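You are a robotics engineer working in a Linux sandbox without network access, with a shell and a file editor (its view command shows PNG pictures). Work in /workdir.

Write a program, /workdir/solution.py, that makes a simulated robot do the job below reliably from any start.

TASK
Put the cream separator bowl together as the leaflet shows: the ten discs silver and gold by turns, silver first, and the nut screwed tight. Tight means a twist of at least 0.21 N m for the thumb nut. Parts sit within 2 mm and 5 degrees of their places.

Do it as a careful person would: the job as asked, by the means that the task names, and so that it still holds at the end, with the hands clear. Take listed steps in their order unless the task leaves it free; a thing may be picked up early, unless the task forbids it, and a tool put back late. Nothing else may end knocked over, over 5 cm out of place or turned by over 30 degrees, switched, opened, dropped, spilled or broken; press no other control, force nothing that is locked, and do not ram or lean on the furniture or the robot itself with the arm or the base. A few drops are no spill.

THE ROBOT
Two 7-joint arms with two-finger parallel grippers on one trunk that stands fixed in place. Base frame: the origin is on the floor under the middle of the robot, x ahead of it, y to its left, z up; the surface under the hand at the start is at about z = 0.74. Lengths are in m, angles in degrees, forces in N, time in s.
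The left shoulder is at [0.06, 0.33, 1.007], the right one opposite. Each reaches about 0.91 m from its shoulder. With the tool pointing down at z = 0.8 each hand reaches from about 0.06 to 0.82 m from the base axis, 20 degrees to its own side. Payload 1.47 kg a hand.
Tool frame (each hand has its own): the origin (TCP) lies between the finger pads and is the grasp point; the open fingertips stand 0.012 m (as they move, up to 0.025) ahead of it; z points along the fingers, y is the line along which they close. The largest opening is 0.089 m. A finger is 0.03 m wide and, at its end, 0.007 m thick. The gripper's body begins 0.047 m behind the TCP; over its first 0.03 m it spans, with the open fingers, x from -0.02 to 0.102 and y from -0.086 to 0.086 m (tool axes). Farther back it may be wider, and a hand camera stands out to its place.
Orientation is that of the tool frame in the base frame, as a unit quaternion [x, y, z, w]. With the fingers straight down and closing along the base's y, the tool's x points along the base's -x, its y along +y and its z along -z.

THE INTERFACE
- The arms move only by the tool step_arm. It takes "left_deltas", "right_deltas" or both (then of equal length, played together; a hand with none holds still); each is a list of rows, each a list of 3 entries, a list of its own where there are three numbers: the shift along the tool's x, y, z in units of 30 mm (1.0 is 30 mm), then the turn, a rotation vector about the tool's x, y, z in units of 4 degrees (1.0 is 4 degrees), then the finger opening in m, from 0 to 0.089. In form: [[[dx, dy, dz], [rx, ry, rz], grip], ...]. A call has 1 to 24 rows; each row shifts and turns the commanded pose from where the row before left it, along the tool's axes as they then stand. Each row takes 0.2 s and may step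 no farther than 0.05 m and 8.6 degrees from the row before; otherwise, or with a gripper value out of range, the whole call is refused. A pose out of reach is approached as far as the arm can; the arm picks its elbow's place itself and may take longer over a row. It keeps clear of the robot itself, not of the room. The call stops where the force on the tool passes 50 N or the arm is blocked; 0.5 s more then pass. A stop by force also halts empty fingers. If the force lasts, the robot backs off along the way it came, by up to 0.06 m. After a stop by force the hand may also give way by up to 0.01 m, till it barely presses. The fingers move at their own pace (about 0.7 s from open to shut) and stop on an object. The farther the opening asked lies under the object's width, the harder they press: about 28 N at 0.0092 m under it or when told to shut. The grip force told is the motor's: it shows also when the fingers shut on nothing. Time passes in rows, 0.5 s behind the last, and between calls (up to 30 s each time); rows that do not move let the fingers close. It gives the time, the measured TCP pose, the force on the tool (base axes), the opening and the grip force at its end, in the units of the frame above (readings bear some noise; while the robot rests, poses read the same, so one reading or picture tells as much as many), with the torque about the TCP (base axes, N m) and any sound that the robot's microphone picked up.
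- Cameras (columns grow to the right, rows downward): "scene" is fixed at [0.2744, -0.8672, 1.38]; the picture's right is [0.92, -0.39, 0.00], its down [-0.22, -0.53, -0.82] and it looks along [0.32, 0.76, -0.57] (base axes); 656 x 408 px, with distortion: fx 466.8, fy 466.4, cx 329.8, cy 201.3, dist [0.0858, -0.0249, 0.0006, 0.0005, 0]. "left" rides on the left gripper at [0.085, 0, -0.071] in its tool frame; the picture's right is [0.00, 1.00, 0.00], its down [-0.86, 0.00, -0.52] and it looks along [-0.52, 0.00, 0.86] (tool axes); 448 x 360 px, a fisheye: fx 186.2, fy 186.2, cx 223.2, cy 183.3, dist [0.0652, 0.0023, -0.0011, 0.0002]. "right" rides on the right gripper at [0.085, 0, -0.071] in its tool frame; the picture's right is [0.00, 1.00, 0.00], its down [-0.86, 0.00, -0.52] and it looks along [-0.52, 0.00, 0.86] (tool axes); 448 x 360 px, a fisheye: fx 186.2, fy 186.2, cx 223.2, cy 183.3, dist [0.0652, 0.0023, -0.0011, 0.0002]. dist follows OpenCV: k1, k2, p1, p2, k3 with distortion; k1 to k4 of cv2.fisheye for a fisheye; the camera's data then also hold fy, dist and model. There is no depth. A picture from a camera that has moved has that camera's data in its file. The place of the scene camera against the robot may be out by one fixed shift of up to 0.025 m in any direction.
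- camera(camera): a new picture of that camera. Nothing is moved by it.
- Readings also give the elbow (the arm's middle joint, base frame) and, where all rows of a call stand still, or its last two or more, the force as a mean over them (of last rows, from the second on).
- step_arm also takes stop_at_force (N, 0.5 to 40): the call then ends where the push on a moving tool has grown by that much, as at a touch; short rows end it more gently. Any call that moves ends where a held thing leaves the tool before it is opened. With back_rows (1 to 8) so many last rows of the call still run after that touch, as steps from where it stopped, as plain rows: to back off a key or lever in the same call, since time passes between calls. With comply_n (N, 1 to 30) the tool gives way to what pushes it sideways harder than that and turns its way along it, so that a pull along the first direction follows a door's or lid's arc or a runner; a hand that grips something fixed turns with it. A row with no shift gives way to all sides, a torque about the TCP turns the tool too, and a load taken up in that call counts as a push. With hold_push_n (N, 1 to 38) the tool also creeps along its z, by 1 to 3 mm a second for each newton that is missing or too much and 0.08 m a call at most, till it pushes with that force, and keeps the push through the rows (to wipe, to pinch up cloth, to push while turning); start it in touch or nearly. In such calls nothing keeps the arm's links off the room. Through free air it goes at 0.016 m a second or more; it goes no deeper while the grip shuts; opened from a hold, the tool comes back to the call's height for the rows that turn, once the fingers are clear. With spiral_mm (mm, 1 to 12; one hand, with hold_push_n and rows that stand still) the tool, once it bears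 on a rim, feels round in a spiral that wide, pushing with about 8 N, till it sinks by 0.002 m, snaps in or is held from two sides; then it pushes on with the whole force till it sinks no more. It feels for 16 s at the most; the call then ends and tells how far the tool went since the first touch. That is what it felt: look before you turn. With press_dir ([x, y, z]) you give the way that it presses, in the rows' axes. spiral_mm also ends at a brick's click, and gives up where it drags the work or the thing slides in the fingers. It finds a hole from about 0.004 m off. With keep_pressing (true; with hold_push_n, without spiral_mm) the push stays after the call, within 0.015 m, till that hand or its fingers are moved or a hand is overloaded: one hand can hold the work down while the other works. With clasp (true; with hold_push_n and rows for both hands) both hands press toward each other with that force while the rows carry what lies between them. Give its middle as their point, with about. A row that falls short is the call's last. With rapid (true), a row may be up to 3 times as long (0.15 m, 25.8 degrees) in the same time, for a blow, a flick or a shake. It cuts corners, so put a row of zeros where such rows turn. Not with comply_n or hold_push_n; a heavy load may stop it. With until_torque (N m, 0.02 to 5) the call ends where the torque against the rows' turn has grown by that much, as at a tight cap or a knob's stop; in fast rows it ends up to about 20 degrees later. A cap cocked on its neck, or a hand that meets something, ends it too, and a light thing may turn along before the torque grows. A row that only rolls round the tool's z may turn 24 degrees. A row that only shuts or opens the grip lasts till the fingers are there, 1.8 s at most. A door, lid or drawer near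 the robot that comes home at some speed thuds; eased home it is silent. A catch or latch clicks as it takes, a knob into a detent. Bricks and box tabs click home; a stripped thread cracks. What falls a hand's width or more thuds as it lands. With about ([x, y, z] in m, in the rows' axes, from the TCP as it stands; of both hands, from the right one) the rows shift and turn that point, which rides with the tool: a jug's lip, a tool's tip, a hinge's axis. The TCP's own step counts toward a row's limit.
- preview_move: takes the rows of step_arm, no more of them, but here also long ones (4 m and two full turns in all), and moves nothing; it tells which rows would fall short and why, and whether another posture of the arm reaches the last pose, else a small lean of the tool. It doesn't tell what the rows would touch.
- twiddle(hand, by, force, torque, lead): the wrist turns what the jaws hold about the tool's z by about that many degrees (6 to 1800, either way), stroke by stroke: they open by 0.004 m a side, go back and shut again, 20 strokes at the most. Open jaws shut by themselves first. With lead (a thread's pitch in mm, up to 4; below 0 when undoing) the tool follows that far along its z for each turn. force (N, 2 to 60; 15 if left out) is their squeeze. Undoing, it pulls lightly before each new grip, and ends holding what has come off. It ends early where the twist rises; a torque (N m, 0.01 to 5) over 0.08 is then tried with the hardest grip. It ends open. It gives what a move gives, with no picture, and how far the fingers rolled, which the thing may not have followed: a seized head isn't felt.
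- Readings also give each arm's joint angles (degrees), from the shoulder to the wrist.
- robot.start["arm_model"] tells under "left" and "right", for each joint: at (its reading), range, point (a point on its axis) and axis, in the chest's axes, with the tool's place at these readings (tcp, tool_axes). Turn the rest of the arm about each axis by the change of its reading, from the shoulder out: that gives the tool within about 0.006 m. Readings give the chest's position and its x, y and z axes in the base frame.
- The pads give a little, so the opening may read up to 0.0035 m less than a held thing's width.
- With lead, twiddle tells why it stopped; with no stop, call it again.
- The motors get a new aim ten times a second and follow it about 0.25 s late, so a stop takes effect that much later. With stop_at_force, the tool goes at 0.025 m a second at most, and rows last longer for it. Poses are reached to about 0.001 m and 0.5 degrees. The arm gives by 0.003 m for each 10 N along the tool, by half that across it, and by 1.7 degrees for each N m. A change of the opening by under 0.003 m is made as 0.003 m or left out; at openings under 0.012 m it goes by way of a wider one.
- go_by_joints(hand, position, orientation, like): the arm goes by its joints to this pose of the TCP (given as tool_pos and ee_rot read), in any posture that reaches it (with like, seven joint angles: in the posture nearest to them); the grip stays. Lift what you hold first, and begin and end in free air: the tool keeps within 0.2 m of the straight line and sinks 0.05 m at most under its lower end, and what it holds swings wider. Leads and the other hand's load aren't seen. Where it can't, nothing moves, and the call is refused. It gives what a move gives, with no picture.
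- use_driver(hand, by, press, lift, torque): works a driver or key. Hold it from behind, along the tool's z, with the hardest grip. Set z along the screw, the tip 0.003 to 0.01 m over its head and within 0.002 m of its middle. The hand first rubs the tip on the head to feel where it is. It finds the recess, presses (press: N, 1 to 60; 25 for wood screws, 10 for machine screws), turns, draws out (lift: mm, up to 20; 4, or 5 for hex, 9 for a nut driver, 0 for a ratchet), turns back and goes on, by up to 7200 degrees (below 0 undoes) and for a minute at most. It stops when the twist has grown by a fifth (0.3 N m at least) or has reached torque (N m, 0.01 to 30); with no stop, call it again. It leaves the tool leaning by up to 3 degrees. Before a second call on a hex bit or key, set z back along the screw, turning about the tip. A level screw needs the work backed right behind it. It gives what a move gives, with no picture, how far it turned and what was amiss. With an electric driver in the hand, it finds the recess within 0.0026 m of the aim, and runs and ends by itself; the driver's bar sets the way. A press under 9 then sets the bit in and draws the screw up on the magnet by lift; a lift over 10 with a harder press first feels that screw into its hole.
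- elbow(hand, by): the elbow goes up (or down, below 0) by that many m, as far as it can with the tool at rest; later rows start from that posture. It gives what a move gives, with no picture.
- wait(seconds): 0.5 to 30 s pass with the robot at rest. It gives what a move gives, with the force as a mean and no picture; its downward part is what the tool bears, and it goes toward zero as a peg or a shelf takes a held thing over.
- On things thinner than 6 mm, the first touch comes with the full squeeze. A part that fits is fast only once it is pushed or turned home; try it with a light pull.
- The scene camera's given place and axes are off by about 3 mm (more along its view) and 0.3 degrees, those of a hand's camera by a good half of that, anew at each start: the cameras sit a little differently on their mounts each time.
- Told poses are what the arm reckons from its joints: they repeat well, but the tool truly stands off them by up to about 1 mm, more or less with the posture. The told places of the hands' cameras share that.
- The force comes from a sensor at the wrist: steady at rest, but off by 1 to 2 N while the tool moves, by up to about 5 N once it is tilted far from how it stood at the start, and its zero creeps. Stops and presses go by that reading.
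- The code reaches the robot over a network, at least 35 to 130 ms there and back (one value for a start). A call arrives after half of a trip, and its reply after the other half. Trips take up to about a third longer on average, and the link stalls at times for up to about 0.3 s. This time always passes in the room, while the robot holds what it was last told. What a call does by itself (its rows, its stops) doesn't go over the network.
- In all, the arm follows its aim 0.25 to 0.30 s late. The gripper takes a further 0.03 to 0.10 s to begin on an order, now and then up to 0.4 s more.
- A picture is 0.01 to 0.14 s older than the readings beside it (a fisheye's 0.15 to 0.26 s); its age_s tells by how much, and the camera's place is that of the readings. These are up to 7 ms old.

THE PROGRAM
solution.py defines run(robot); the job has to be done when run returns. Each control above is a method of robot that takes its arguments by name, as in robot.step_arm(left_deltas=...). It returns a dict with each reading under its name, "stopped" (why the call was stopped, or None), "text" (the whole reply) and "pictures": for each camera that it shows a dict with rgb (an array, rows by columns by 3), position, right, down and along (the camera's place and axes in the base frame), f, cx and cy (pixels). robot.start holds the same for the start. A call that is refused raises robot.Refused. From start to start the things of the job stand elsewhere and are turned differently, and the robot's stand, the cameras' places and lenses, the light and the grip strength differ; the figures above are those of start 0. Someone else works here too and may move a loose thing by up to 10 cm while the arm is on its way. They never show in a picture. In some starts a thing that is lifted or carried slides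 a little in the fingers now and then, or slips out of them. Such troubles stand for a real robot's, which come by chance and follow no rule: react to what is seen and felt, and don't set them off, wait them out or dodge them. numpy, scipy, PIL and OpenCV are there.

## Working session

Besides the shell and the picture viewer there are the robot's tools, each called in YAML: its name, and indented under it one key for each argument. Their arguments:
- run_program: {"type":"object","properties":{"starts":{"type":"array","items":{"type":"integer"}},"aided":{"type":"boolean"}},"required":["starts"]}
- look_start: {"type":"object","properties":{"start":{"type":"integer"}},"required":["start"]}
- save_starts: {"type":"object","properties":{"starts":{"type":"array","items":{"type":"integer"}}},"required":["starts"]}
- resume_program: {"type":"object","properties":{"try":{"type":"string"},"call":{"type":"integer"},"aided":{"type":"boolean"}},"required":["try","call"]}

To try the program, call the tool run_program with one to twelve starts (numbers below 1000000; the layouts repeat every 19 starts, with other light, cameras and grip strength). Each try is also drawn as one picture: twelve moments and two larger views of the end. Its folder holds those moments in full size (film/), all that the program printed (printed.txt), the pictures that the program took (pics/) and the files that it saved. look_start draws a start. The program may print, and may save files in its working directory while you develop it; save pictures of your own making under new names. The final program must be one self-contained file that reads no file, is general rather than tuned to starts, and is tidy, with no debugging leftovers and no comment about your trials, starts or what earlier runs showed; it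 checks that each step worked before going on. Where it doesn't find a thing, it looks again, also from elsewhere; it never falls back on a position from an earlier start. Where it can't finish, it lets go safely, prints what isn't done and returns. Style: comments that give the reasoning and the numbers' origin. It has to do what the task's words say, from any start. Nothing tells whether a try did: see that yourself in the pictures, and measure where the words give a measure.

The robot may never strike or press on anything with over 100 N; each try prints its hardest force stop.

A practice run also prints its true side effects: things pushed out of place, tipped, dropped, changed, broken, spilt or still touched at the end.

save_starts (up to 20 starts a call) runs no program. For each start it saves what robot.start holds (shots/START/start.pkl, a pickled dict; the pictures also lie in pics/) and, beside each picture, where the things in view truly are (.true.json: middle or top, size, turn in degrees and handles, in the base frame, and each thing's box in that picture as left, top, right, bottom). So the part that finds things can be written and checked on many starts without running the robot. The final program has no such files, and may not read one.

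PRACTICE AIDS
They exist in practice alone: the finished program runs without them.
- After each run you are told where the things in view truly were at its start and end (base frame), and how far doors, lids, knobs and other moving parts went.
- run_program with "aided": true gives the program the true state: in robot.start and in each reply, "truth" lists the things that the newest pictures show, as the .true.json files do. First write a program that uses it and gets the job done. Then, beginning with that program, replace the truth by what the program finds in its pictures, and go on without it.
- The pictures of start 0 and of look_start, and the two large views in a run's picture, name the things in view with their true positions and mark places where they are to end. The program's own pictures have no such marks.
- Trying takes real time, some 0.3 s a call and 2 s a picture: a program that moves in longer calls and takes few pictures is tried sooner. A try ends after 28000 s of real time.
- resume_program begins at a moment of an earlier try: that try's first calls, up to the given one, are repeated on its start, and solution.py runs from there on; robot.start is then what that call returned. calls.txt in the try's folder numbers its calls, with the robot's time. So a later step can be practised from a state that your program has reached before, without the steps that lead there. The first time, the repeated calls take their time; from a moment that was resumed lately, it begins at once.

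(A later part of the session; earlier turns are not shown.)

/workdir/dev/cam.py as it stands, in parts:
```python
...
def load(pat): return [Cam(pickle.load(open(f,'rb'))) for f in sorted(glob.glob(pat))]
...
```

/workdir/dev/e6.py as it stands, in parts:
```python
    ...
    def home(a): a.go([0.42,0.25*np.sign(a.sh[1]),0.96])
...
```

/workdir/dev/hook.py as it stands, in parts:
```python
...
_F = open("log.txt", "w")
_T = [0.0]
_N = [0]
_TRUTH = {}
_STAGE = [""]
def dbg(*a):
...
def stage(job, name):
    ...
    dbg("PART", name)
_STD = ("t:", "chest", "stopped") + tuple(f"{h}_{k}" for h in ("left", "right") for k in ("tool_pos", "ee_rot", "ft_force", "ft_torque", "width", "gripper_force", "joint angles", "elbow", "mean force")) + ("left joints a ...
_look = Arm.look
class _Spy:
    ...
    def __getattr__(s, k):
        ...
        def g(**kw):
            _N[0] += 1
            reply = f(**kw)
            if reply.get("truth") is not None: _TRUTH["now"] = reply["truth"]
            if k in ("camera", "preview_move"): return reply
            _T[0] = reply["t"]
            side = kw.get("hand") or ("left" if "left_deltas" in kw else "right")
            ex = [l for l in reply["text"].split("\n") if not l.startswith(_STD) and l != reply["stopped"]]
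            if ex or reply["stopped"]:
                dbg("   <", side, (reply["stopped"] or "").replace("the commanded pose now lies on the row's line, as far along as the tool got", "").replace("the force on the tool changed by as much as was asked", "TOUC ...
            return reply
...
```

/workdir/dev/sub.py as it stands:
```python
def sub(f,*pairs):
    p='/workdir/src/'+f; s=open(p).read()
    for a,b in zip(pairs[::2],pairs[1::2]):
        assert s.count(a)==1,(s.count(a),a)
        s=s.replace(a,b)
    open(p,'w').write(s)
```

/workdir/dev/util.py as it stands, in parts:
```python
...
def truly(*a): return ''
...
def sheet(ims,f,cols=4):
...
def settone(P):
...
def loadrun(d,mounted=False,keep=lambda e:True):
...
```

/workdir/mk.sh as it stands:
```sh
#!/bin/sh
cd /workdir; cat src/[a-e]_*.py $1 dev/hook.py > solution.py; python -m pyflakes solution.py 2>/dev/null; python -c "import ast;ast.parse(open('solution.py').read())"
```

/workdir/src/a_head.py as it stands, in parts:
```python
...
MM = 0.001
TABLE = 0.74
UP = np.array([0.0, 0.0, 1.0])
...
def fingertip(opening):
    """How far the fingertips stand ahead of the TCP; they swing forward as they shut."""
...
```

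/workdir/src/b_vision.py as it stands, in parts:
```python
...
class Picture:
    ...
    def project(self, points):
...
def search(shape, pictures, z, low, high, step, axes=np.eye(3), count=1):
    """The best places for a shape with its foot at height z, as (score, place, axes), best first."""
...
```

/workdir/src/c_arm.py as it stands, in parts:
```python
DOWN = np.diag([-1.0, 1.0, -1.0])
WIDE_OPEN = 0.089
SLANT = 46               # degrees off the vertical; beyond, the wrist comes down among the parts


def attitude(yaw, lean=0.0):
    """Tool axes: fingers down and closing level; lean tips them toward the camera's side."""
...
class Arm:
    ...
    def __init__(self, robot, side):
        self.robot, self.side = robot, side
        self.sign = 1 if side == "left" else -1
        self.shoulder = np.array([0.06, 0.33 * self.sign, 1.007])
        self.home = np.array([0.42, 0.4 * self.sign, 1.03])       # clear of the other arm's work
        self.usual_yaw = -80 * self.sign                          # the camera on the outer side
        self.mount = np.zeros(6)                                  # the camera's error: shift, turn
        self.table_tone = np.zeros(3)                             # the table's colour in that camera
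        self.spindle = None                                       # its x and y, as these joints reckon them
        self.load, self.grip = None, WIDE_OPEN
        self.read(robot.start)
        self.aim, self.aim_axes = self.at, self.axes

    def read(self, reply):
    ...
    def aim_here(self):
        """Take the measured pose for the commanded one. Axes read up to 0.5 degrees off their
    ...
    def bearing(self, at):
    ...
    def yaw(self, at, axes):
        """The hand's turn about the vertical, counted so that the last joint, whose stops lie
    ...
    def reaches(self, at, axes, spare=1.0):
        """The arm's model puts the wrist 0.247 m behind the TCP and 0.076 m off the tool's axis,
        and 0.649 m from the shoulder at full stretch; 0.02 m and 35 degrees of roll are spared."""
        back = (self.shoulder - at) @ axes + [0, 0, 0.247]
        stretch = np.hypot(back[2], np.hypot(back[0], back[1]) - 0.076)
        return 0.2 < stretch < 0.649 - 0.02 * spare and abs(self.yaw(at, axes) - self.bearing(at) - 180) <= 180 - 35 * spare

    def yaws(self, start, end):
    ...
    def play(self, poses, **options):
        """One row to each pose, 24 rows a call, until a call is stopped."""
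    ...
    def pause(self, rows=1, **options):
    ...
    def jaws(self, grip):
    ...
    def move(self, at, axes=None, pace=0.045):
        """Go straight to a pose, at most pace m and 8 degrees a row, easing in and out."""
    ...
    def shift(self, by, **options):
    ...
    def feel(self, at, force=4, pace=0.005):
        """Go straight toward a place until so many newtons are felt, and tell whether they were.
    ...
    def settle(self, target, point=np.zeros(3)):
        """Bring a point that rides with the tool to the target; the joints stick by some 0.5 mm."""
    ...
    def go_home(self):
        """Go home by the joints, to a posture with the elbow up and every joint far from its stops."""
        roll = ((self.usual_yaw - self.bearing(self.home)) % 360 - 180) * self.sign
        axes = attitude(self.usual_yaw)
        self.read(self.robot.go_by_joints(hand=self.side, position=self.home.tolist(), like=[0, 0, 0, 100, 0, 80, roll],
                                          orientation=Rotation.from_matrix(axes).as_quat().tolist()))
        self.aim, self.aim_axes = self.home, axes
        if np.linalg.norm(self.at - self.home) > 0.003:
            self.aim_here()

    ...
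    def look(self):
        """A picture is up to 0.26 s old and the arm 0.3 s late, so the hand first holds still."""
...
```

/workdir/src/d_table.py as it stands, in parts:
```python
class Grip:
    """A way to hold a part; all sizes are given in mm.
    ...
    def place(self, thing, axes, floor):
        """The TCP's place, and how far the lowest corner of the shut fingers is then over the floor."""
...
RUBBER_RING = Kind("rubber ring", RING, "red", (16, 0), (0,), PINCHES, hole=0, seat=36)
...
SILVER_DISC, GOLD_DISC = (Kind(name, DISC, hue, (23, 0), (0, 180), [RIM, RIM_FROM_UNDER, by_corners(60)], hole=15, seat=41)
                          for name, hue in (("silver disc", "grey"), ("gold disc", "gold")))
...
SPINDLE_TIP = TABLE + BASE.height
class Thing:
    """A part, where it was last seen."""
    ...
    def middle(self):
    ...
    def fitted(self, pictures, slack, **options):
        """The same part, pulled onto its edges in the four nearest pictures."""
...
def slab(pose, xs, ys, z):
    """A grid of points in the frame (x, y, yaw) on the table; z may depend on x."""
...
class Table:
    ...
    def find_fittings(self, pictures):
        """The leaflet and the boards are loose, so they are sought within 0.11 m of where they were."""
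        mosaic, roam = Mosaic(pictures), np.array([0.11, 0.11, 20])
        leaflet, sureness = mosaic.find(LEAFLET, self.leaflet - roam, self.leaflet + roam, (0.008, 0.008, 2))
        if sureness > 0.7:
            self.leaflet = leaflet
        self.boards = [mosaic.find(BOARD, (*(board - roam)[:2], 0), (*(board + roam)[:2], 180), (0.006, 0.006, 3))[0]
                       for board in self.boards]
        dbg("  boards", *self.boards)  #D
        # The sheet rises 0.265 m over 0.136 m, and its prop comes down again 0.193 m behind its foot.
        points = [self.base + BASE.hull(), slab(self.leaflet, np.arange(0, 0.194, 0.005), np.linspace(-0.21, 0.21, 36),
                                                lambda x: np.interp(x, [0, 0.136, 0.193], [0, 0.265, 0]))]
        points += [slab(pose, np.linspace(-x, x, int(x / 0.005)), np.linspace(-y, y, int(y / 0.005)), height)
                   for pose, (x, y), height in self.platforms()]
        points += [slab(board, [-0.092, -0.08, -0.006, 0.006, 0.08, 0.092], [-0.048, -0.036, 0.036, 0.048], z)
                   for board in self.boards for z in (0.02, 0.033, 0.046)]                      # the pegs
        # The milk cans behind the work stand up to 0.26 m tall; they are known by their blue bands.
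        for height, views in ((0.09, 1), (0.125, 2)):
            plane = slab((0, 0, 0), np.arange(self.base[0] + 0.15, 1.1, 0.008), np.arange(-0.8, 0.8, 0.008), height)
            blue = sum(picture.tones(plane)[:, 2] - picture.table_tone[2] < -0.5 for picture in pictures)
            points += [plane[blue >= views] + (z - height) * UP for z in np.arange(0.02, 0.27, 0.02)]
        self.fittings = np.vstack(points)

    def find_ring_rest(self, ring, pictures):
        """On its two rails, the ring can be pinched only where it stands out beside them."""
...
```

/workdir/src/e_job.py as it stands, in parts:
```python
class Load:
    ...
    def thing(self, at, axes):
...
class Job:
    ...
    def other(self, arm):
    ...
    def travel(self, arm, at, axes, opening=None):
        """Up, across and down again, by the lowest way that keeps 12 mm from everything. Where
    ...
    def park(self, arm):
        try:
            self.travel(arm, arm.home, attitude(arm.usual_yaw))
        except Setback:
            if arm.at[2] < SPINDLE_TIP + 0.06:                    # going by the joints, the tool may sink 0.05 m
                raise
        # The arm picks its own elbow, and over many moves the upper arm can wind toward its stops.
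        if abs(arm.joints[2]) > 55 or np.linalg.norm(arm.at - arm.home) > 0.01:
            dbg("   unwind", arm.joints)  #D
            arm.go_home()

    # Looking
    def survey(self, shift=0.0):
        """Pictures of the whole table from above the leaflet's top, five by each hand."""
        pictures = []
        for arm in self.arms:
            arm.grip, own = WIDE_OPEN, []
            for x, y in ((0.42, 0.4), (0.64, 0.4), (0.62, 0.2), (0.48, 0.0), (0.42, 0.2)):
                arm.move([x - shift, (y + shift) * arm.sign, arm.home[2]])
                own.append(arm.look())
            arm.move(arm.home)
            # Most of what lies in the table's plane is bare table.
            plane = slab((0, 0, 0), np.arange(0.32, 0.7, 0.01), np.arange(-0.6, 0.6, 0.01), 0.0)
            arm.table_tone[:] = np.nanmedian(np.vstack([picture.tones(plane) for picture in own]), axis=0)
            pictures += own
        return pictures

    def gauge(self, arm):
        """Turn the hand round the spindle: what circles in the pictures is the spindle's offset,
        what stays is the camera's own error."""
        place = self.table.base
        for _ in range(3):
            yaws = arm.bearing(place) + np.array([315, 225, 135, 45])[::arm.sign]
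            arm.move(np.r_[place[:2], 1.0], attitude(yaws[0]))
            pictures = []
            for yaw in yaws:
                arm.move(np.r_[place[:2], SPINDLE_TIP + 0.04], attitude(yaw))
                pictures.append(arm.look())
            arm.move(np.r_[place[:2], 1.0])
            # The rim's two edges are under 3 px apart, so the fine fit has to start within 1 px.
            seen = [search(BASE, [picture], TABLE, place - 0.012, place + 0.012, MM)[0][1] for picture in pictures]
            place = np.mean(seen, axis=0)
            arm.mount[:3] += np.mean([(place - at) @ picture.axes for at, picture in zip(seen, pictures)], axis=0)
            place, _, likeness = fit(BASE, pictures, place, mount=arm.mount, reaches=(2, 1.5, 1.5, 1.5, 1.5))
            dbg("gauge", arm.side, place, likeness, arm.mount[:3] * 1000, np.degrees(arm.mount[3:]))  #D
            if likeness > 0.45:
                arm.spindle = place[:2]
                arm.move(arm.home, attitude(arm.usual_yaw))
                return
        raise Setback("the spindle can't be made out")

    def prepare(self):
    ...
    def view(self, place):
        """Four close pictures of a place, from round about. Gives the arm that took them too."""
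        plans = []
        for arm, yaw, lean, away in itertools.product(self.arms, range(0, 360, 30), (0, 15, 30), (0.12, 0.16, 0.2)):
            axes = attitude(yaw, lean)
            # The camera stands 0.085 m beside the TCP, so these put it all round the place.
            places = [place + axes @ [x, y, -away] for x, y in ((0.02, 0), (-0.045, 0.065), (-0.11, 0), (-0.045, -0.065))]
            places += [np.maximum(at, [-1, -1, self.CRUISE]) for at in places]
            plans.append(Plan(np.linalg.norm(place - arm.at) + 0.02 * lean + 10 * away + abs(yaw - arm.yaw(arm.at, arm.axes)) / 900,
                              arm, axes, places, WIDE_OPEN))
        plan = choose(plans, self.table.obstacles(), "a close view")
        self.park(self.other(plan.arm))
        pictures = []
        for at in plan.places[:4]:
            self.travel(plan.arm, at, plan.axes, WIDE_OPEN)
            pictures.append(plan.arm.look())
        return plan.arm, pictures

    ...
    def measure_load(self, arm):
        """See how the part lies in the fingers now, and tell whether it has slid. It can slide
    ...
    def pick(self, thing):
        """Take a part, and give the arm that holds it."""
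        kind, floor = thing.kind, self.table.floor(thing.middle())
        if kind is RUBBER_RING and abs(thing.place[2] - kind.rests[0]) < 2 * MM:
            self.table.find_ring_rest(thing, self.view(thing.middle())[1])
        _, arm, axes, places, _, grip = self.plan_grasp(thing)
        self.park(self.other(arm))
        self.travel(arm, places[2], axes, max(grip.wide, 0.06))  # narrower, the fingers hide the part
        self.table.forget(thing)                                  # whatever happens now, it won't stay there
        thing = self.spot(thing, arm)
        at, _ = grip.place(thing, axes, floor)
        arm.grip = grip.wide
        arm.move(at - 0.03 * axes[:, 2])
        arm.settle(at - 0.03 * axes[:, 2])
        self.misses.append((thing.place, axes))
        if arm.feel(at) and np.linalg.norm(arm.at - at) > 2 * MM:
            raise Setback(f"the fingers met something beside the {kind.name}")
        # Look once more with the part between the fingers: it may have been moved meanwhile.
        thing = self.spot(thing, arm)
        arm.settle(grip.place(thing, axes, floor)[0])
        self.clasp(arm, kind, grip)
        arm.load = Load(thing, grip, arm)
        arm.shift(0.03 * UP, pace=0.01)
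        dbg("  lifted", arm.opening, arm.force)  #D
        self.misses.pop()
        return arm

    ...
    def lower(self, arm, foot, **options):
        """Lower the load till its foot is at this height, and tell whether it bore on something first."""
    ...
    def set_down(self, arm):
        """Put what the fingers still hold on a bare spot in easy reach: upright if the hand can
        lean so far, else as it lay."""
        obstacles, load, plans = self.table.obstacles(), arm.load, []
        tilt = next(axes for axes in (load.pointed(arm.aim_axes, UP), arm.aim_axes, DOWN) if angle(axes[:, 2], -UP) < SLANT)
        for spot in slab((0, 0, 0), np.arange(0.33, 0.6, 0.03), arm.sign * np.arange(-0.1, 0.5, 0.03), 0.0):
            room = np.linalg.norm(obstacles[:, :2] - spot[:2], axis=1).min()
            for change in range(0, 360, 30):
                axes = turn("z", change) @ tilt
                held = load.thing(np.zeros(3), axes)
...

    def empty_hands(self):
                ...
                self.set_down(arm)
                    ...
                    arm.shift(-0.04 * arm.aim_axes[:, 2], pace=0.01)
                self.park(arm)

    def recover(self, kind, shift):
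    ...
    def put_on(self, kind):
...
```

View /workdir/v/a.png

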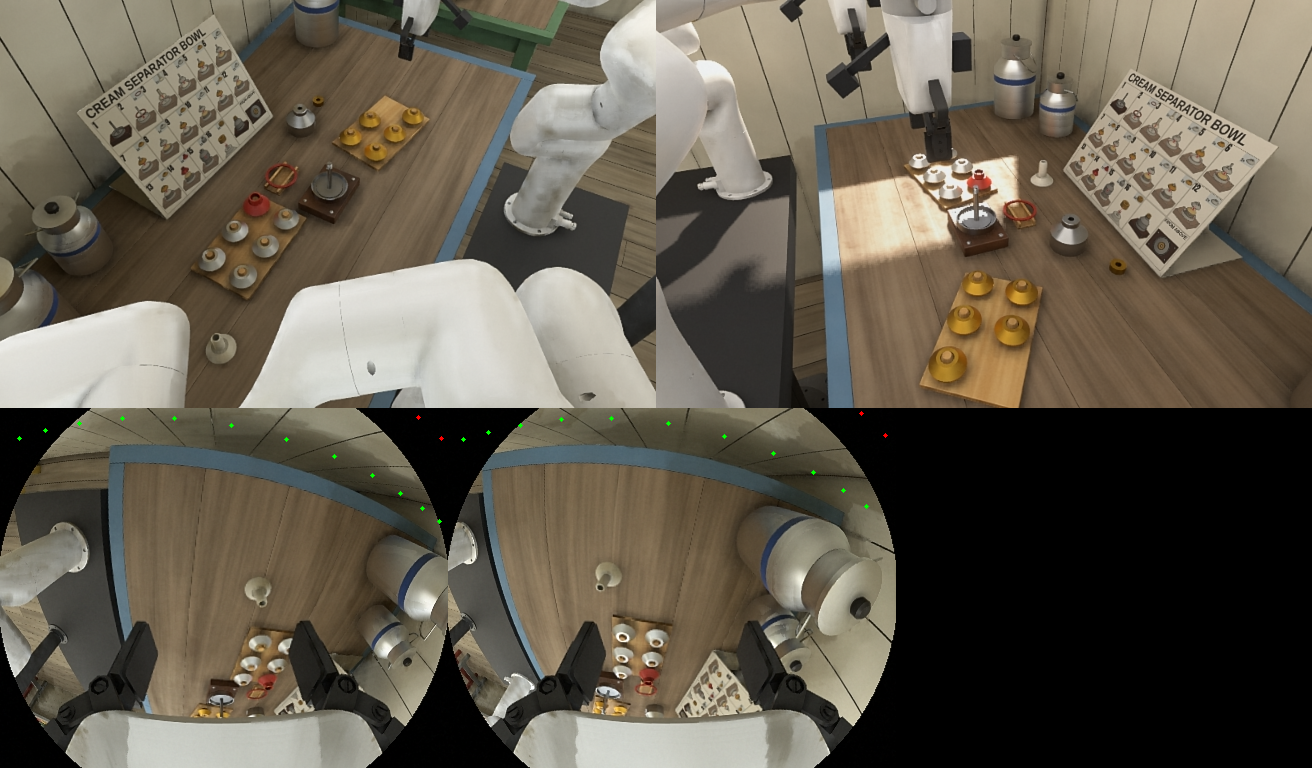

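```bash
cd /workdir; cat > dev/u3.py <<'EOF'
exec(open('/workdir/dev/util.py').read())
import re
ims=[]
for d in ('029_start51','029_start52','029_start53','029_start54','027_start41'):
    P=loadrun('runs/'+d,keep=lambda e:e['tag']=='survey' and e['n']<45); settone(P)
    l=[x for x in open(f'runs/{d}/log.txt') if 'gauge' in x][0]; base=np.array(re.search(r'left \[([^\]]*)\]',l).group(1).split(),float)
    xs=np.arange(-0.5,0.7,0.004); ys=np.arange(-0.9,0.9,0.004)
    G=np.stack(np.meshgrid(xs+base[0],ys+base[1],[0.74],indexing='ij'),-1).reshape(-1,3)
    acc=0;W=0
    for p in P:
        u=p.project(G); w=p.read(p.free,u)/np.sum((G-p.eye)**2,1)**6
        acc=acc+w[:,None]*p.read(p.rgb,u); W=W+w
    im=(acc/(W[:,None]+1e-9)).reshape(len(xs),len(ys),3)
    blue=(im[...,2]>im[...,0]*1.1)&(im[...,2]>30)
    fx=xs[blue[:,100:350].mean(1)>0.4]; ly=ys[blue[70:180].mean(0)>0.4]
    print(d,base[:2],'x',fx.round(3),'y',ly.round(3))
    ims.append(im[::-1,::-1,::-1].astype(np.uint8))
sheet(ims[:3],'v/a.png',3)
EOF
python dev/u3.py
```

```text
029_start51 [ 0.5106 -0.1493] x [-0.332 -0.328 -0.324 -0.32  -0.316 -0.312 -0.308 -0.304 -0.3   -0.296] y [0.668 0.672 0.676 0.68  0.684 0.688 0.692 0.696 0.7  ]
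029_start52 [ 0.5091 -0.0497] x [-0.332 -0.328 -0.324 -0.32  -0.316 -0.312 -0.308 -0.304 -0.3   -0.296] y [0.672 0.676 0.68  0.684 0.688 0.692 0.696]
029_start53 [ 0.5588 -0.0505] x [-0.324 -0.32  -0.316 -0.312 -0.308 -0.304 -0.3   -0.296] y [0.668 0.672 0.676 0.68  0.684 0.688 0.692 0.696]
029_start54 [ 0.5108 -0.051 ] x [-0.332 -0.328 -0.324 -0.32  -0.316 -0.312 -0.308 -0.304 -0.3   -0.296] y [0.664 0.668 0.672 0.676 0.68  0.684 0.688 0.692]
027_start41 [ 0.61   -0.0476] x [-0.328 -0.324 -0.32  -0.316 -0.312 -0.308 -0.304 -0.3    0.488  0.492
  0.496  0.5    0.504] y [0.668 0.672 0.676 0.68  0.684 0.688 0.692 0.696]
```

View /workdir/v/a.png

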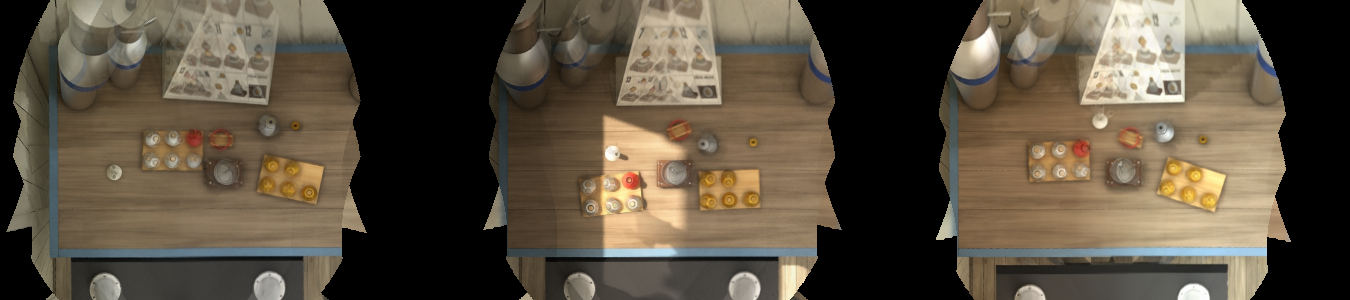

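```bash
cd /workdir; python - <<'EOF'
exec(open('dev/sub.py').read())
sub('c_arm.py',
'''        self.home = np.array([0.42, 0.4 * self.sign, 1.03])       # clear of the other arm's work
''','''        self.home = np.array([0.42, MIDLINE + 0.41 * self.sign, 1.03])
''',
"WIDE_OPEN = 0.089\n","WIDE_OPEN = 0.089\nMIDLINE = -0.07          # y between the two hands' sides; off the middle, as a wall stands on the left\n",
'''        and 0.649 m from the shoulder at full stretch; 0.02 m and 35 degrees of roll are spared."""
''','''        and 0.649 m from the shoulder at full stretch; 0.02 m and 35 degrees of roll are spared.
        Farther than 0.2 m on the other side, the other hand waits."""
''',
'''        return 0.2 < stretch < 0.649 - 0.02 * spare and abs(self.yaw(at, axes) - self.bearing(at) - 180) <= 180 - 35 * spare
''','''        return (0.2 < stretch < 0.649 - 0.02 * spare and (at[1] - MIDLINE) * self.sign > -0.2
                and abs(self.yaw(at, axes) - self.bearing(at) - 180) <= 180 - 35 * spare)

    def wound(self):
        """The arm picks its own elbow, which creeps outward from move to move, toward the wall and
        the shoulder's stops. The third joint reads 0 while the elbow is straight up."""
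        return abs(self.joints[2]) > 15
''',
'''        self.read(self.robot.go_by_joints(hand=self.side, position=self.home.tolist(), like=[0, 0, 0, 100, 0, 80, roll],
''','''        like = [-self.sign * self.bearing(self.home), -10, 0, 120, 0, 70, roll]
        self.read(self.robot.go_by_joints(hand=self.side, position=self.home.tolist(), like=like,
''')
sub('d_table.py',
'''        points += [slab(pose, np.linspace(-x''','''        # The base is fixed to the table, 0.7 m from its left edge, along which the wall runs.
        points += [slab((*self.base[:2], 0), np.arange(-0.4, 0.4, 0.02), [0.71], z) for z in np.arange(0, 0.5, 0.02)]
        points += [slab(pose, np.linspace(-x''')
sub('e_job.py',
'''        # The arm picks its own elbow, and over many moves the upper arm can wind toward its stops.
        if abs(arm.joints[2]) > 55 or np.linalg.norm(arm.at - arm.home) > 0.01:
            dbg("   unwind", arm.joints)  #D
            arm.go_home()
''','''        if arm.wound() or np.linalg.norm(arm.at - arm.home) > 0.01:
            arm.go_home()

    def make_way(self, arm):
        """Get ready for a step that this arm makes alone."""
        self.park(self.other(arm))
        if arm.wound():
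            self.park(arm)
''',
"        self.park(self.other(plan.arm))\n","        self.make_way(plan.arm)\n",
"        self.park(self.other(arm))\n        self.travel(arm, places[2]","        self.make_way(arm)\n        self.travel(arm, places[2]",
"        self.park(self.other(arm))\n        self.travel(arm, np.r_[arm.spindle, SPINDLE_TIP + 0.05]","        self.make_way(arm)\n        self.travel(arm, np.r_[arm.spindle, SPINDLE_TIP + 0.05]",
'''((0.42, 0.4), (0.64, 0.4), (0.62, 0.2), (0.48, 0.0), (0.42, 0.2)):
                arm.move([x - shift, (y + shift) * arm.sign, arm.home[2]])
                own.append(arm.look())
            arm.move(arm.home)
''','''((0.42, 0.41), (0.64, 0.41), (0.62, 0.2), (0.48, 0.0), (0.42, 0.2)):
                arm.move([x - shift, MIDLINE + (y - shift) * arm.sign, arm.home[2]])
                own.append(arm.look())
            self.park(arm)
''',
"                arm.move(arm.home, attitude(arm.usual_yaw))\n","                self.park(arm)\n",
'''slab((0, 0, 0), np.arange(0.33, 0.6, 0.03), arm.sign * np.arange(-0.1, 0.5, 0.03), 0.0):''',
'''slab((*self.table.base[:2], 0), np.arange(-0.2, 0.05, 0.03), arm.sign * np.arange(-0.1, 0.5, 0.03), 0.0):''')
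s=open('dev/hook.py').read()
s=s.replace('''            ex = [l for l''','''            print(_N[0], k[:4], side, *np.round(reply[side + "_joint angles"]).astype(int), *reply[side + "_elbow"], *reply[side + "_tool_pos"], round(reply["t"], 1), _STAGE[0].replace(" ", "_") or "-", file=_J, flush=True)
            ex = [l for l''').replace('_T = [0.0]','_T = [0.0]\n_J = open("joints.txt", "w")').replace('"stopped") +','"stopped", "stops so far", "hardest press") +')
open('dev/hook.py','w').write(s)
EOF
cat > dev/x.py <<'EOF'
def run(robot):
    job = Job(robot); job.prepare()
    for kind in job.todo[:5]:
        stage(job, kind.name); job.put_on(kind); job.todo.pop(0)
    arm = job.arms[0]; job.park(job.arms[1])
    job.travel(arm, np.array([0.5, -0.1, 0.96]), attitude(60)); dbg(arm.joints)
    for by in (0.2, 0.2):
        r = robot.elbow(hand="left", by=by); arm.read(r); dbg(arm.joints, r["left_elbow"], arm.at, r["text"][-200:])
    job.park(arm)
EOF
./mk.sh dev/x.py
```

```text
(no output)
```

run_program:
  starts: [51]
  aided: true

```text
start 51: the program ran to its end; ended at 729 s after 497 calls; force stops 0; side effects: none; picture: runs/031_start51/film.png
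truly, at the start (base frame, m): rubber ring middle [0.642, -0.14, 0.757], turned -92.0 degrees; disc carrier middle [0.52, 0.29, 0.769], turned -151.0 degrees; silver disc middle [0.564, 0.144, 0.771], turned -91.0 degrees; gold disc middle [0.465, -0.321, 0.771], turned -102.0 degrees; silver disc middle [0.562, 0.058, 0.771], turned -91.0 degrees; gold disc middle [0.447, -0.405, 0.771], turned -102.0 degrees; silver disc middle [0.56, -0.028, 0.771], turned -91.0 degrees; gold disc middle [0.43, -0.489, 0.771], turned -102.0 degrees; silver disc middle [0.648, 0.142, 0.771], turned -91.0 degrees; gold disc middle [0.547, -0.337, 0.771], turned -102.0 degrees; silver disc middle [0.646, 0.056, 0.771], turned -91.0 degrees; gold disc middle [0.53, -0.422, 0.771], turned -102.0 degrees; necked disc middle [0.644, -0.03, 0.777], turned -91.0 degrees; bowl hood middle [0.694, -0.326, 0.775], turned -48.0 degrees; thumb nut middle [0.699, -0.435, 0.747], turned 21.0 degrees; peg board middle [0.489, -0.413, 0.763], turned -102.0 degrees
truly, at the end (base frame, m): rubber ring middle [0.51, -0.15, 0.777], turned -82.0 degrees; disc carrier middle [0.511, -0.149, 0.807], turned -160.0 degrees; silver disc middle [0.564, 0.144, 0.771], turned -91.0 degrees; gold disc middle [0.51, -0.15, 0.792], turned -100.0 degrees; silver disc middle [0.51, -0.15, 0.795], turned -91.0 degrees; gold disc middle [0.447, -0.405, 0.771], turned -102.0 degrees; silver disc middle [0.51, -0.15, 0.789], turned -92.0 degrees; gold disc middle [0.43, -0.489, 0.771], turned -102.0 degrees; silver disc middle [0.648, 0.142, 0.771], turned -91.0 degrees; gold disc middle [0.547, -0.337, 0.771], turned -102.0 degrees; silver disc middle [0.646, 0.056, 0.771], turned -91.0 degrees; gold disc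 middle [0.53, -0.422, 0.771], turned -102.0 degrees; necked disc middle [0.644, -0.03, 0.777], turned -91.0 degrees; bowl hood middle [0.694, -0.326, 0.775], turned -48.0 degrees; thumb nut middle [0.699, -0.435, 0.747], turned 21.0 degrees; peg board middle [0.489, -0.413, 0.763], turned -102.0 degrees
Setback: the fingers met something beside the rubber ring.
Setback: the rubber ring left the fingers.
```

```bash
cd /workdir; cat > dev/jv.py <<'EOF'
import sys,numpy as np,cv2
rows=[l.split() for l in open(sys.argv[1]+'/joints.txt')]
last={}
for r in rows:
    j=np.array(r[3:10],float); k=r[2]
    if r[1]!='step' or k not in last or abs(j[2]-last[k])>12:
        last[k]=j[2]; print(r[0],r[1],k[0],*r[3:10],'| elb y',r[11][:5],'| tcp',*[x[:5] for x in r[13:16]],r[16])
EOF
python dev/jv.py runs/031_start51; tail -5 runs/031_start51/log.txt | cut -c1-330
```

```text
1 go_b l -2 -23 1 129 0 74 98 | elb y 0.325 | tcp 0.420 0.340 1.030 1.9
2 go_b r -23 -17 0 124 0 73 77 | elb y -0.31 | tcp 0.419 -0.48 1.029 4.2
12 step l 33 21 14 80 -5 80 147 | elb y 0.236 | tcp 0.479 -0.07 1.030 15.3
18 step l 10 -24 -10 129 -4 74 102 | elb y 0.350 | tcp 0.419 0.340 1.03 21.6
28 step r 13 3 20 103 -1 74 133 | elb y -0.29 | tcp 0.479 -0.07 1.030 32.4
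31 step r 3 -22 5 128 2 74 108 | elb y -0.32 | tcp 0.419 -0.27 1.030 35.6
34 step r -8 -18 -13 124 -4 73 81 | elb y -0.33 | tcp 0.419 -0.48 1.03 38.6
35 step l 40 43 14 50 -10 87 139 | elb y 0.167 | tcp 0.511 -0.15 0.999 47.4
39 step l 30 44 27 67 -19 72 54 | elb y 0.189 | tcp 0.511 -0.14 0.906 53.8
42 step l 22 49 42 66 -31 76 -30 | elb y 0.205 | tcp 0.512 -0.15 0.906 58.9
45 step l 17 54 56 65 -43 80 -116 | elb y 0.215 | tcp 0.512 -0.14 0.906 63.9
50 step l -46 -30 37 128 18 77 76 | elb y 0.228 | tcp 0.421 0.327 1.029 77.5
52 go_b l -2 -23 1 129 0 74 98 | elb y 0.326 | tcp 0.419 0.340 1.029 81.0
53 step r 7 2 15 109 -1 69 136 | elb y -0.30 | tcp 0.511 -0.14 1.0 84.0
63 step r -7 8 29 119 -5 54 -131 | elb y -0.31 | tcp 0.512 -0.14 0.906 100.6
70 go_b r -23 -17 0 124 0 73 77 | elb y -0.31 | tcp 0.419 -0.47 1.030 116.3
71 step r 5 35 20 71 -12 76 24 | elb y -0.29 | tcp 0.662 -0.13 0.959 143.8
85 step r -22 -17 -1 124 0 73 77 | elb y -0.31 | tcp 0.419 -0.48 1.029 159.7
87 step l 9 35 28 83 19 49 -72 | elb y 0.272 | tcp 0.607 -0.09 0.960 169.6
96 step l 17 -8 9 123 -11 55 52 | elb y 0.319 | tcp 0.497 0.154 1.001 185.6
98 step r -4 2 24 116 -1 62 110 | elb y -0.31 | tcp 0.509 -0.16 0.960 193.2
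114 step r -25 -17 2 124 1 73 76 | elb y -0.31 | tcp 0.420 -0.48 1.029 210.1
130 step l 14 -24 -13 129 -5 74 103 | elb y 0.359 | tcp 0.419 0.341 1.03 228.2
137 step r -4 12 15 93 -3 76 111 | elb y -0.32 | tcp 0.589 -0.23 1.030 235.9
146 step r -12 -17 -10 124 -3 73 79 | elb y -0.33 | tcp 0.419 -0.48 1.029 245.8
147 step r 11 36 10 69 -6 76 20 | elb y -0.28 | tcp 0.668 -0.13 0.960 254.0
176 step r -12 -17 -9 124 -3 73 79 | elb y -0.33 | tcp 0.421 -0.48 1.028 288.7
178 step l 21 35 11 78 31 54 -79 | elb y 0.245 | tcp 0.615 -0.09 0.96 298.6
199 step l 34 -8 -8 123 -14 56 54 | elb y 0.329 | tcp 0.499 0.152 1.002 324.4
203 go_b l -2 -23 1 129 0 74 99 | elb y 0.327 | tcp 0.419 0.339 1.030 332.1
204 step r 5 2 15 116 0 62 109 | elb y -0.31 | tcp 0.509 -0.16 0.959 335.2
220 step r -14 -17 -8 124 -2 73 79 | elb y -0.32 | tcp 0.420 -0.48 1.028 352.1
229 step l 15 18 15 85 -5 78 131 | elb y 0.280 | tcp 0.559 0.069 1.029 361.7
238 step l 9 -23 -9 129 -4 74 102 | elb y 0.348 | tcp 0.420 0.340 1.030 371.8
245 step r 4 7 10 98 -1 75 114 | elb y -0.31 | tcp 0.558 -0.20 1.030 379.6
248 step r 18 0 23 106 0 74 141 | elb y -0.29 | tcp 0.416 -0.00 1.031 383.0
253 step r 11 -31 8 135 5 76 117 | elb y -0.34 | tcp 0.361 -0.21 1.029 388.1
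256 step r -3 -17 -17 124 -5 73 82 | elb y -0.34 | tcp 0.423 -0.47 1.028 391.7
259 go_b r -22 -17 -1 124 0 73 78 | elb y -0.31 | tcp 0.420 -0.48 1.029 394.9
260 step r 5 35 18 71 -10 76 52 | elb y -0.29 | tcp 0.668 -0.14 0.959 402.5
276 step r -20 -17 -2 124 -1 73 78 | elb y -0.32 | tcp 0.420 -0.48 1.029 425.6
277 step r 5 37 19 68 -12 77 24 | elb y -0.29 | tcp 0.669 -0.13 0.959 430.0
291 step r -22 -17 0 124 0 73 78 | elb y -0.31 | tcp 0.420 -0.48 1.029 445.8
293 step l 18 35 15 79 28 53 -78 | elb y 0.252 | tcp 0.616 -0.08 0.96 456.0
336 step r -4 3 24 116 -2 62 111 | elb y -0.31 | tcp 0.510 -0.16 0.958 512.5
350 step r -25 -17 2 124 1 73 77 | elb y -0.31 | tcp 0.421 -0.48 1.029 527.0
387 step l 3 -23 -4 129 -2 74 100 | elb y 0.337 | tcp 0.419 0.339 1.03 577.4
388 step r -7 3 27 115 -1 62 110 | elb y -0.31 | tcp 0.510 -0.16 0.959 580.6
402 step r -28 -17 5 124 2 73 75 | elb y -0.31 | tcp 0.420 -0.48 1.028 596.0
403 step l 25 30 15 78 -8 73 85 | elb y 0.238 | tcp 0.561 -0.02 0.960 599.5
437 step l 5 -23 -6 129 -2 74 100 | elb y 0.341 | tcp 0.420 0.339 1.03 639.7
455 step r -2 8 24 120 -4 53 85 | elb y -0.31 | tcp 0.510 -0.14 0.900 660.5
467 step r -25 -17 2 124 1 73 76 | elb y -0.31 | tcp 0.420 -0.48 1.028 677.4
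468 step l 21 20 9 92 -3 68 76 | elb y 0.268 | tcp 0.564 0.057 0.959 680.3
492 step l 20 35 36 76 -20 75 -42 | elb y 0.231 | tcp 0.501 -0.10 0.960 713.6
494 elbo l 23 33 30 77 -17 74 -66 | elb y 0.229 | tcp 0.500 -0.10 0.960 716.8
495 elbo l 37 30 11 78 -6 73 -72 | elb y 0.208 | tcp 0.500 -0.10 0.960 718.0
496 step l 26 -10 -4 122 -1 68 37 | elb y 0.332 | tcp 0.452 0.166 1.003 724.2
[ 495  718.0] [ 36.7  29.9  10.6  77.8  -5.7  72.8 -72.2] [0.2072, 0.208, 1.2348] [ 0.5006 -0.1009  0.9607] right_joint angles: [-25.0, -16.9, 2.1, 124.0, 0.7, 73.1, 76.5]
right_elbow: [0.029, -0.313, 1.3031]
chest position: [-0.0, 0.0, 1.0069]
chest axes: [[1.0, 0.0, 0.0], [0.0, 1.0, 0.0], [0.0, 0.0, 1.0]]
[ 497  728.5] cpu 59.0579
```

```bash
cd /workdir; awk '/PART rubber/{f=1} /PART disc carrier/{f=0} f' runs/031_start51/log.txt | grep -v "close view\|boards\|guess" | sed 's/  */ /g' | cut -c1-190; awk '/PART rubber/{f=1} /Setback/{f=0} f' runs/029_start52/log.txt | sed 's/  */ /g' | cut -c1-190
```

```text
[ 70 116.3] PART rubber ring
[ 83 153.6] rest [ 0.6427 -0.1344 88.6655] 0.8658
[ 83 153.6] plan the rubber ring left yaw 89 slant 35 cost 2.06
[ 90 171.9] spot rubber ring [ 0.6429 -0.1392 0.756 ] moved [ 0.2 -0.5 0. ] 0.9177 [-0.33 0.78 -0.03] TRUE d=[-0.9 -0.8 -0.5] tilt=0
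[ 92 175.4] < left stopped in row 7 (left hand): TOUCH; [] [0.6072, -0.1325, 0.7846] [-0.9, -0.4, -0.3] 0.0164
[ 92 175.4] !! Setback the fingers met something beside the rubber ring
[ 110 202.7] seated rubber ring False [ 0.1 -0.6 -0.7] [ 0.5 -2.6] 0.468 [-0.07 -0.12 -0.12] TRUE d=[138.3 7.9 -20.5] tilt=0
[ 147 254.0] lag right [-1.8868 1.4908 0.8 ] 0.4725 [10.6 35.5 10.4 69. -5.9 76.2 20.2]
[ 161 265.4] examine rubber ring [ 0.6492 -0.1397 0.7581] tilt 0 low 0.7564 0.926 TRUE d=[-0.2 -1.3 -1.1] tilt=0
[ 174 282.6] rest [ 0.6499 -0.1349 87.2585] 0.8656
[ 174 282.6] plan the rubber ring left yaw 87 slant 35 cost 3.06
[ 181 300.9] spot rubber ring [ 0.6496 -0.1404 0.756 ] moved [ 0.4 -0.7 0. ] 0.9274 [-0.3 0.78 -0.02] TRUE d=[-0.6 -0.6 -0.5] tilt=0
[ 190 309.1] spot rubber ring [ 0.6506 -0.1404 0.756 ] moved [1. 0. 0.] 0.9118 [-0.67 0.7 -0.06] TRUE d=[-0.6 -0.6 -0.5] tilt=0
[ 194 312.8] grip 0.006 [-0.5 0.1 -0.6]
[ 195 314.4] < left stopped in row 5 (left hand): the held thing left the tool; the commanded pose is now the measured one [] [0.6143, -0.1347, 0.8118] [-0.7, -0.2, -1.0] 0.0
[ 195 314.4] !! Setback the rubber ring left the fingers
[ 200 328.9] lag left [-1.8 -1.2 1.5] 0.3427 [ 18.6 -24.7 -16.5 129.1 -7.4 74.7 105.7]
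[ 216 344.7] seated rubber ring False [ 0. -0.6 -0.6] [ 0.3 -2.2] 0.4712 [-0.08 -0.12 -0.11] TRUE d=[139.3 12.9 -20.5] tilt=0
[ 220 352.1] lag right [ 0.8 -1.9 -1.7] 0.6121 [-13.9 -16.8 -7.9 123.8 -2.2 73.1 78.7]
[ 248 383.0] lag right [-3.4 0.2 1.8] 0.5192 [1.850e+01 0.000e+00 2.330e+01 1.063e+02 1.000e-01 7.370e+01 1.413e+02]
[ 256 391.7] lag right [ 3.6 0.3 -1.4] 0.4296 [ -3. -17.2 -17.1 123.6 -5.1 73.1 81.7]
[ 274 413.9] examine rubber ring [ 0.6501 -0.1353 0.758 ] tilt 0 low 0.7564 0.9303 TRUE d=[-0.1 -0.7 -1. ] tilt=0
[ 289 439.7] rest [ 0.652 -0.1354 87.203 ] 0.8744
[ 289 439.7] plan the rubber ring left yaw 87 slant 35 cost 4.0
[ 296 458.3] spot rubber ring [ 0.6505 -0.136 0.756 ] moved [ 0.4 -0.7 0. ] 0.9264 [-0.26 0.8 -0.03] TRUE d=[-0.5 0. -0.5] tilt=0
[ 305 467.0] spot rubber ring [ 0.6509 -0.1359 0.756 ] moved [0.4 0.1 0. ] 0.9064 [-0.63 0.7 -0.06] TRUE d=[-0.9 -0.1 -0.5] tilt=0
[ 311 472.6] grip 0.0052 [-0.5 0.3 -0.1]
[ 312 474.3] lifted 0.0052 [-0.9 0.6 -0.4]
[ 312 474.3] plan the spindle left yaw 87 slant 35 cost 0.01
[ 316 479.1] held [-2.4 -0.6 -1. ] tilt [-0. 1.5 0. ] 0.9051 0.0052 SLID TRUE d=[-1.9 -0.4 -0.5] tilt=0
[ 316 479.1] plan the spindle left yaw 88 slant 35 cost 0.0
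[ 320 481.9] held [-0.4 -0.9 0.3] tilt [ 0.7 -0. 0.5] 0.8988 0.0052 TRUE d=[ 0.6 0.7 -0.2] tilt=2
[ 323 487.2] held [-0.3 -1.3 0.2] tilt [ 0.8 -0.3 0.6] 0.8417 0.0052 TRUE d=[ 0.1 0.2 -0. ] tilt=2
[ 329 494.1] < left stopped in row 9 (left hand): TOUCH; [] [0.475, -0.1458, 0.8146] [-0.8, 0.2, 0.0] 0.0052
[ 330 495.0] down True foot-seat 12.4 [-0.6 0.3 -0.7] 0.0052 TRUE d=[ 0.7 0.2 -0.8] tilt=2
[ 348 522.0] seated rubber ring True [-0.1 0.8 -0.1] [-0.5 1.8] 0.8524 [-0.6 0.68 -0.06] TRUE d=[-0.7 -1.1 -0.5] tilt=0
[ 68 116.8] PART rubber ring
[ 68 116.8] plan a close view right yaw 240 slant 15 cost 2.18
[ 68 116.8] unwind [-137.5 31.7 137.1 127.1 -21.4 78.1 108.9]
[ 86 161.8] rest [ 6.793000e-01 -7.750000e-02 1.112292e+02] 0.8637
[ 86 161.8] plan the rubber ring right yaw 111 slant 35 cost 1.68
[ 91 171.6] spot rubber ring [ 0.6774 -0.0695 0.756 ] moved [ 0.4 -0.3 0. ] 0.9147 [-0.42 0.77 -0.01] TRUE d=[ 0.6 0.5 -0.5] tilt=0
[ 100 179.9] spot rubber ring [ 0.6772 -0.0694 0.756 ] moved [-0.2 0.2 0. ] 0.8954 [-0.78 0.73 -0.03] TRUE d=[ 0.8 0.4 -0.5] tilt=0
[ 106 185.1] grip 0.0061 [ 0.2 -0.6 -0.1]
[ 107 186.7] < right stopped in row 5 (right hand): the held thing left the tool; the commanded pose is now the measured one [] [0.6423, -0.0797, 0.8116] [0.3, -0.6, -0.3] 0.0
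```

```bash
cd /workdir; python - <<'EOF'
import json,glob
seen=set()
for f in glob.glob('/workdir/shots/*/pics/*.true.json'):
    for t in json.load(open(f))['things']:
        if t['name'] not in seen: seen.add(t['name']); print(t['name'],t['size'],t.get('foot_top_z'))
EOF
cat > dev/x.py <<'EOF'
def tru(name, near):
    T = [t for t in _TRUTH["now"] if t["name"] == name]
    return min(T, key=lambda t: np.linalg.norm(np.array(t["centre"][:2]) - near[:2])) if T else None
def run(robot):
    job = Job(robot); job.prepare(); T = job.table
    arm = job.pick(min((t for t in T.things if t.kind is SILVER_DISC), key=lambda t: t.place[0]))
    job.set_down(arm); place = arm.load.thing(arm.at, arm.axes).place; arm.load = None; arm.jaws(0.08); arm.shift(0.08 * UP)
    yaw0 = 270
    for lean, aside, wide, press, sq in [(0, 0, 0.066, 0, 0.01), (0, 0, 0.066, 1, 0.01), (0, 0, 0.066, 2.5, 0.01), (0, 0, 0.066, -1, 0.01), (0, 0, 0.066, 0, 0.004), (0, 0, 0.064, 1, 0.003),
                                         (10, -10, 0.066, 0, 0.01), (25, -11.5, 0.066, 0, 0.01), (35, -12, 0.066, 0, 0.01), (35, -13, 0.066, 1, 0.01), (45, -13, 0.066, 0, 0.01)]:
        axes = attitude(yaw0, lean); arm.grip = 0.08
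        arm.move(np.r_[place[:2], 0.85], axes); p = arm.look(); t = tru("silver disc", place)
        th = Thing(SILVER_DISC, np.r_[t["centre"][:2], TABLE]).fitted([p], (3, 3, 0, 0)); place = th.place
        pad = np.array([aside * MM, 0, fingertip(0.06) - 1.5 * MM])
        at = place + MM * UP - axes @ pad
        arm.grip = wide; arm.move(at + 0.02 * UP); arm.settle(at + 0.02 * UP); arm.feel(at + 0.005 * UP); arm.settle(at + 0.005 * UP)
        touched = arm.feel(at - 0.006 * UP, pace=0.001); arm.pause(2); z, f = arm.at[2], arm.force[2]
        arm.play([(arm.aim - press * MM * UP, arm.aim_axes)]); arm.pause(2); f2 = arm.force[2]
        arm.jaws(0.06 - sq); w, f3, z3 = arm.opening, arm.force[2], arm.at[2]
        arm.aim_here(); arm.play([(arm.aim + k * 0.006 * UP, arm.aim_axes) for k in range(1, 8)]); arm.aim_here(); arm.look(); t2 = tru("silver disc", place)
        dbg("!! disc", lean, aside, press, sq, "touch z", z, f, "pressed", f2, "shut", w, f3, z3, "lifted", arm.opening, t2 and (t2["centre"][2], t2["tilt"]))
        arm.feel(at + 0.001 * UP, pace=0.003); arm.jaws(0.08); arm.aim_here(); arm.shift(0.06 * UP)
    job.park(arm)
    ring = [t for t in T.things if t.kind is RUBBER_RING][0]
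    T.find_ring_rest(ring, job.view(ring.middle())[1]); job.view = lambda p: (None, None); T.find_ring_rest = lambda *a: None
    for k in range(16):
        past, ax = [(2.3, -10.7), (3.3, -9.5)][k % 2]
        RUBBER_RING.grips = [Grip(6, 1.5, past=past, spare=2.8, leans=(35, 40, 45), aside=(ax, y), gap=7) for y in (-36, 36)]
        try:
            arm = job.pick(ring); at = arm.aim - 0.03 * UP
            arm.shift(0.08 * UP); job.measure_load(arm)
            dbg("!! ring", past, arm.opening, truly("rubber ring", arm.load.thing(arm.at, arm.axes), arm.axes))
            now = arm.load.thing(arm.at, arm.axes).place
            arm.shift(np.r_[(ring.place - now)[:2], -0.09]); job.lower(arm, ring.place[2] + 0.5 * MM, pace=0.002); arm.load = None; arm.jaws(0.013); arm.shift(-0.03 * arm.aim_axes[:, 2])
        except Setback as e:
            dbg("!! ring", past, e); job.misses.clear()
            for a in job.arms: a.load = None
            arm.jaws(0.013); arm.shift(0.03 * UP)
        T.things.append(ring)
EOF
./mk.sh dev/x.py
```

```text
rubber ring [0.078, 0.078, 0.003] [0.756, 0.759]
disc carrier [0.06, 0.06, 0.059] [0.74, 0.799]
silver disc [0.06, 0.06, 0.017] [0.763, 0.78]
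gold disc [0.06, 0.06, 0.017] [0.763, 0.78]
necked disc [0.064, 0.064, 0.033] [0.761, 0.794]
bowl hood [0.078, 0.078, 0.071] [0.74, 0.811]
thumb nut [0.032, 0.032, 0.014] [0.74, 0.754]
peg board [0.242, 0.154, 0.046] [0.74, 0.786]
```

run_program:
  starts: [51]
  aided: true

```text
start 51: the program ran to its end; ended at 906 s after 744 calls; force stops 0; side effects: none; picture: runs/032_start51/film.png
truly, at the start (base frame, m): rubber ring middle [0.642, -0.14, 0.757], turned -92.0 degrees; disc carrier middle [0.52, 0.29, 0.769], turned -151.0 degrees; silver disc middle [0.564, 0.144, 0.771], turned -91.0 degrees; gold disc middle [0.465, -0.321, 0.771], turned -102.0 degrees; silver disc middle [0.562, 0.058, 0.771], turned -91.0 degrees; gold disc middle [0.447, -0.405, 0.771], turned -102.0 degrees; silver disc middle [0.56, -0.028, 0.771], turned -91.0 degrees; gold disc middle [0.43, -0.489, 0.771], turned -102.0 degrees; silver disc middle [0.648, 0.142, 0.771], turned -91.0 degrees; gold disc middle [0.547, -0.337, 0.771], turned -102.0 degrees; silver disc middle [0.646, 0.056, 0.771], turned -91.0 degrees; gold disc middle [0.53, -0.422, 0.771], turned -102.0 degrees; necked disc middle [0.644, -0.03, 0.777], turned -91.0 degrees; bowl hood middle [0.694, -0.326, 0.775], turned -48.0 degrees; thumb nut middle [0.699, -0.435, 0.747], turned 21.0 degrees; peg board middle [0.489, -0.413, 0.763], turned -102.0 degrees
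truly, at the end (base frame, m): rubber ring middle [0.643, -0.139, 0.757], turned -61.0 degrees; disc carrier middle [0.52, 0.29, 0.769], turned -151.0 degrees; silver disc middle [0.564, 0.144, 0.771], turned -91.0 degrees; gold disc middle [0.465, -0.321, 0.771], turned -102.0 degrees; silver disc middle [0.562, 0.058, 0.771], turned -91.0 degrees; gold disc middle [0.447, -0.405, 0.771], turned -102.0 degrees; silver disc middle [0.322, 0.143, 0.748], turned -35.0 degrees; gold disc middle [0.43, -0.489, 0.771], turned -102.0 degrees; silver disc middle [0.648, 0.142, 0.771], turned -91.0 degrees; gold disc middle [0.547, -0.337, 0.771], turned -102.0 degrees; silver disc middle [0.646, 0.056, 0.771], turned -91.0 degrees; gold disc middle [0.53, -0.422, 0.771], turned -102.0 degrees; necked disc middle [0.644, -0.03, 0.777], turned -91.0 degrees; bowl hood middle [0.694, -0.326, 0.775], turned -48.0 degrees; thumb nut middle [0.699, -0.435, 0.747], turned 21.0 degrees; ring rest middle [0.645, -0.14, 0.748], turned -91.0 degrees
```

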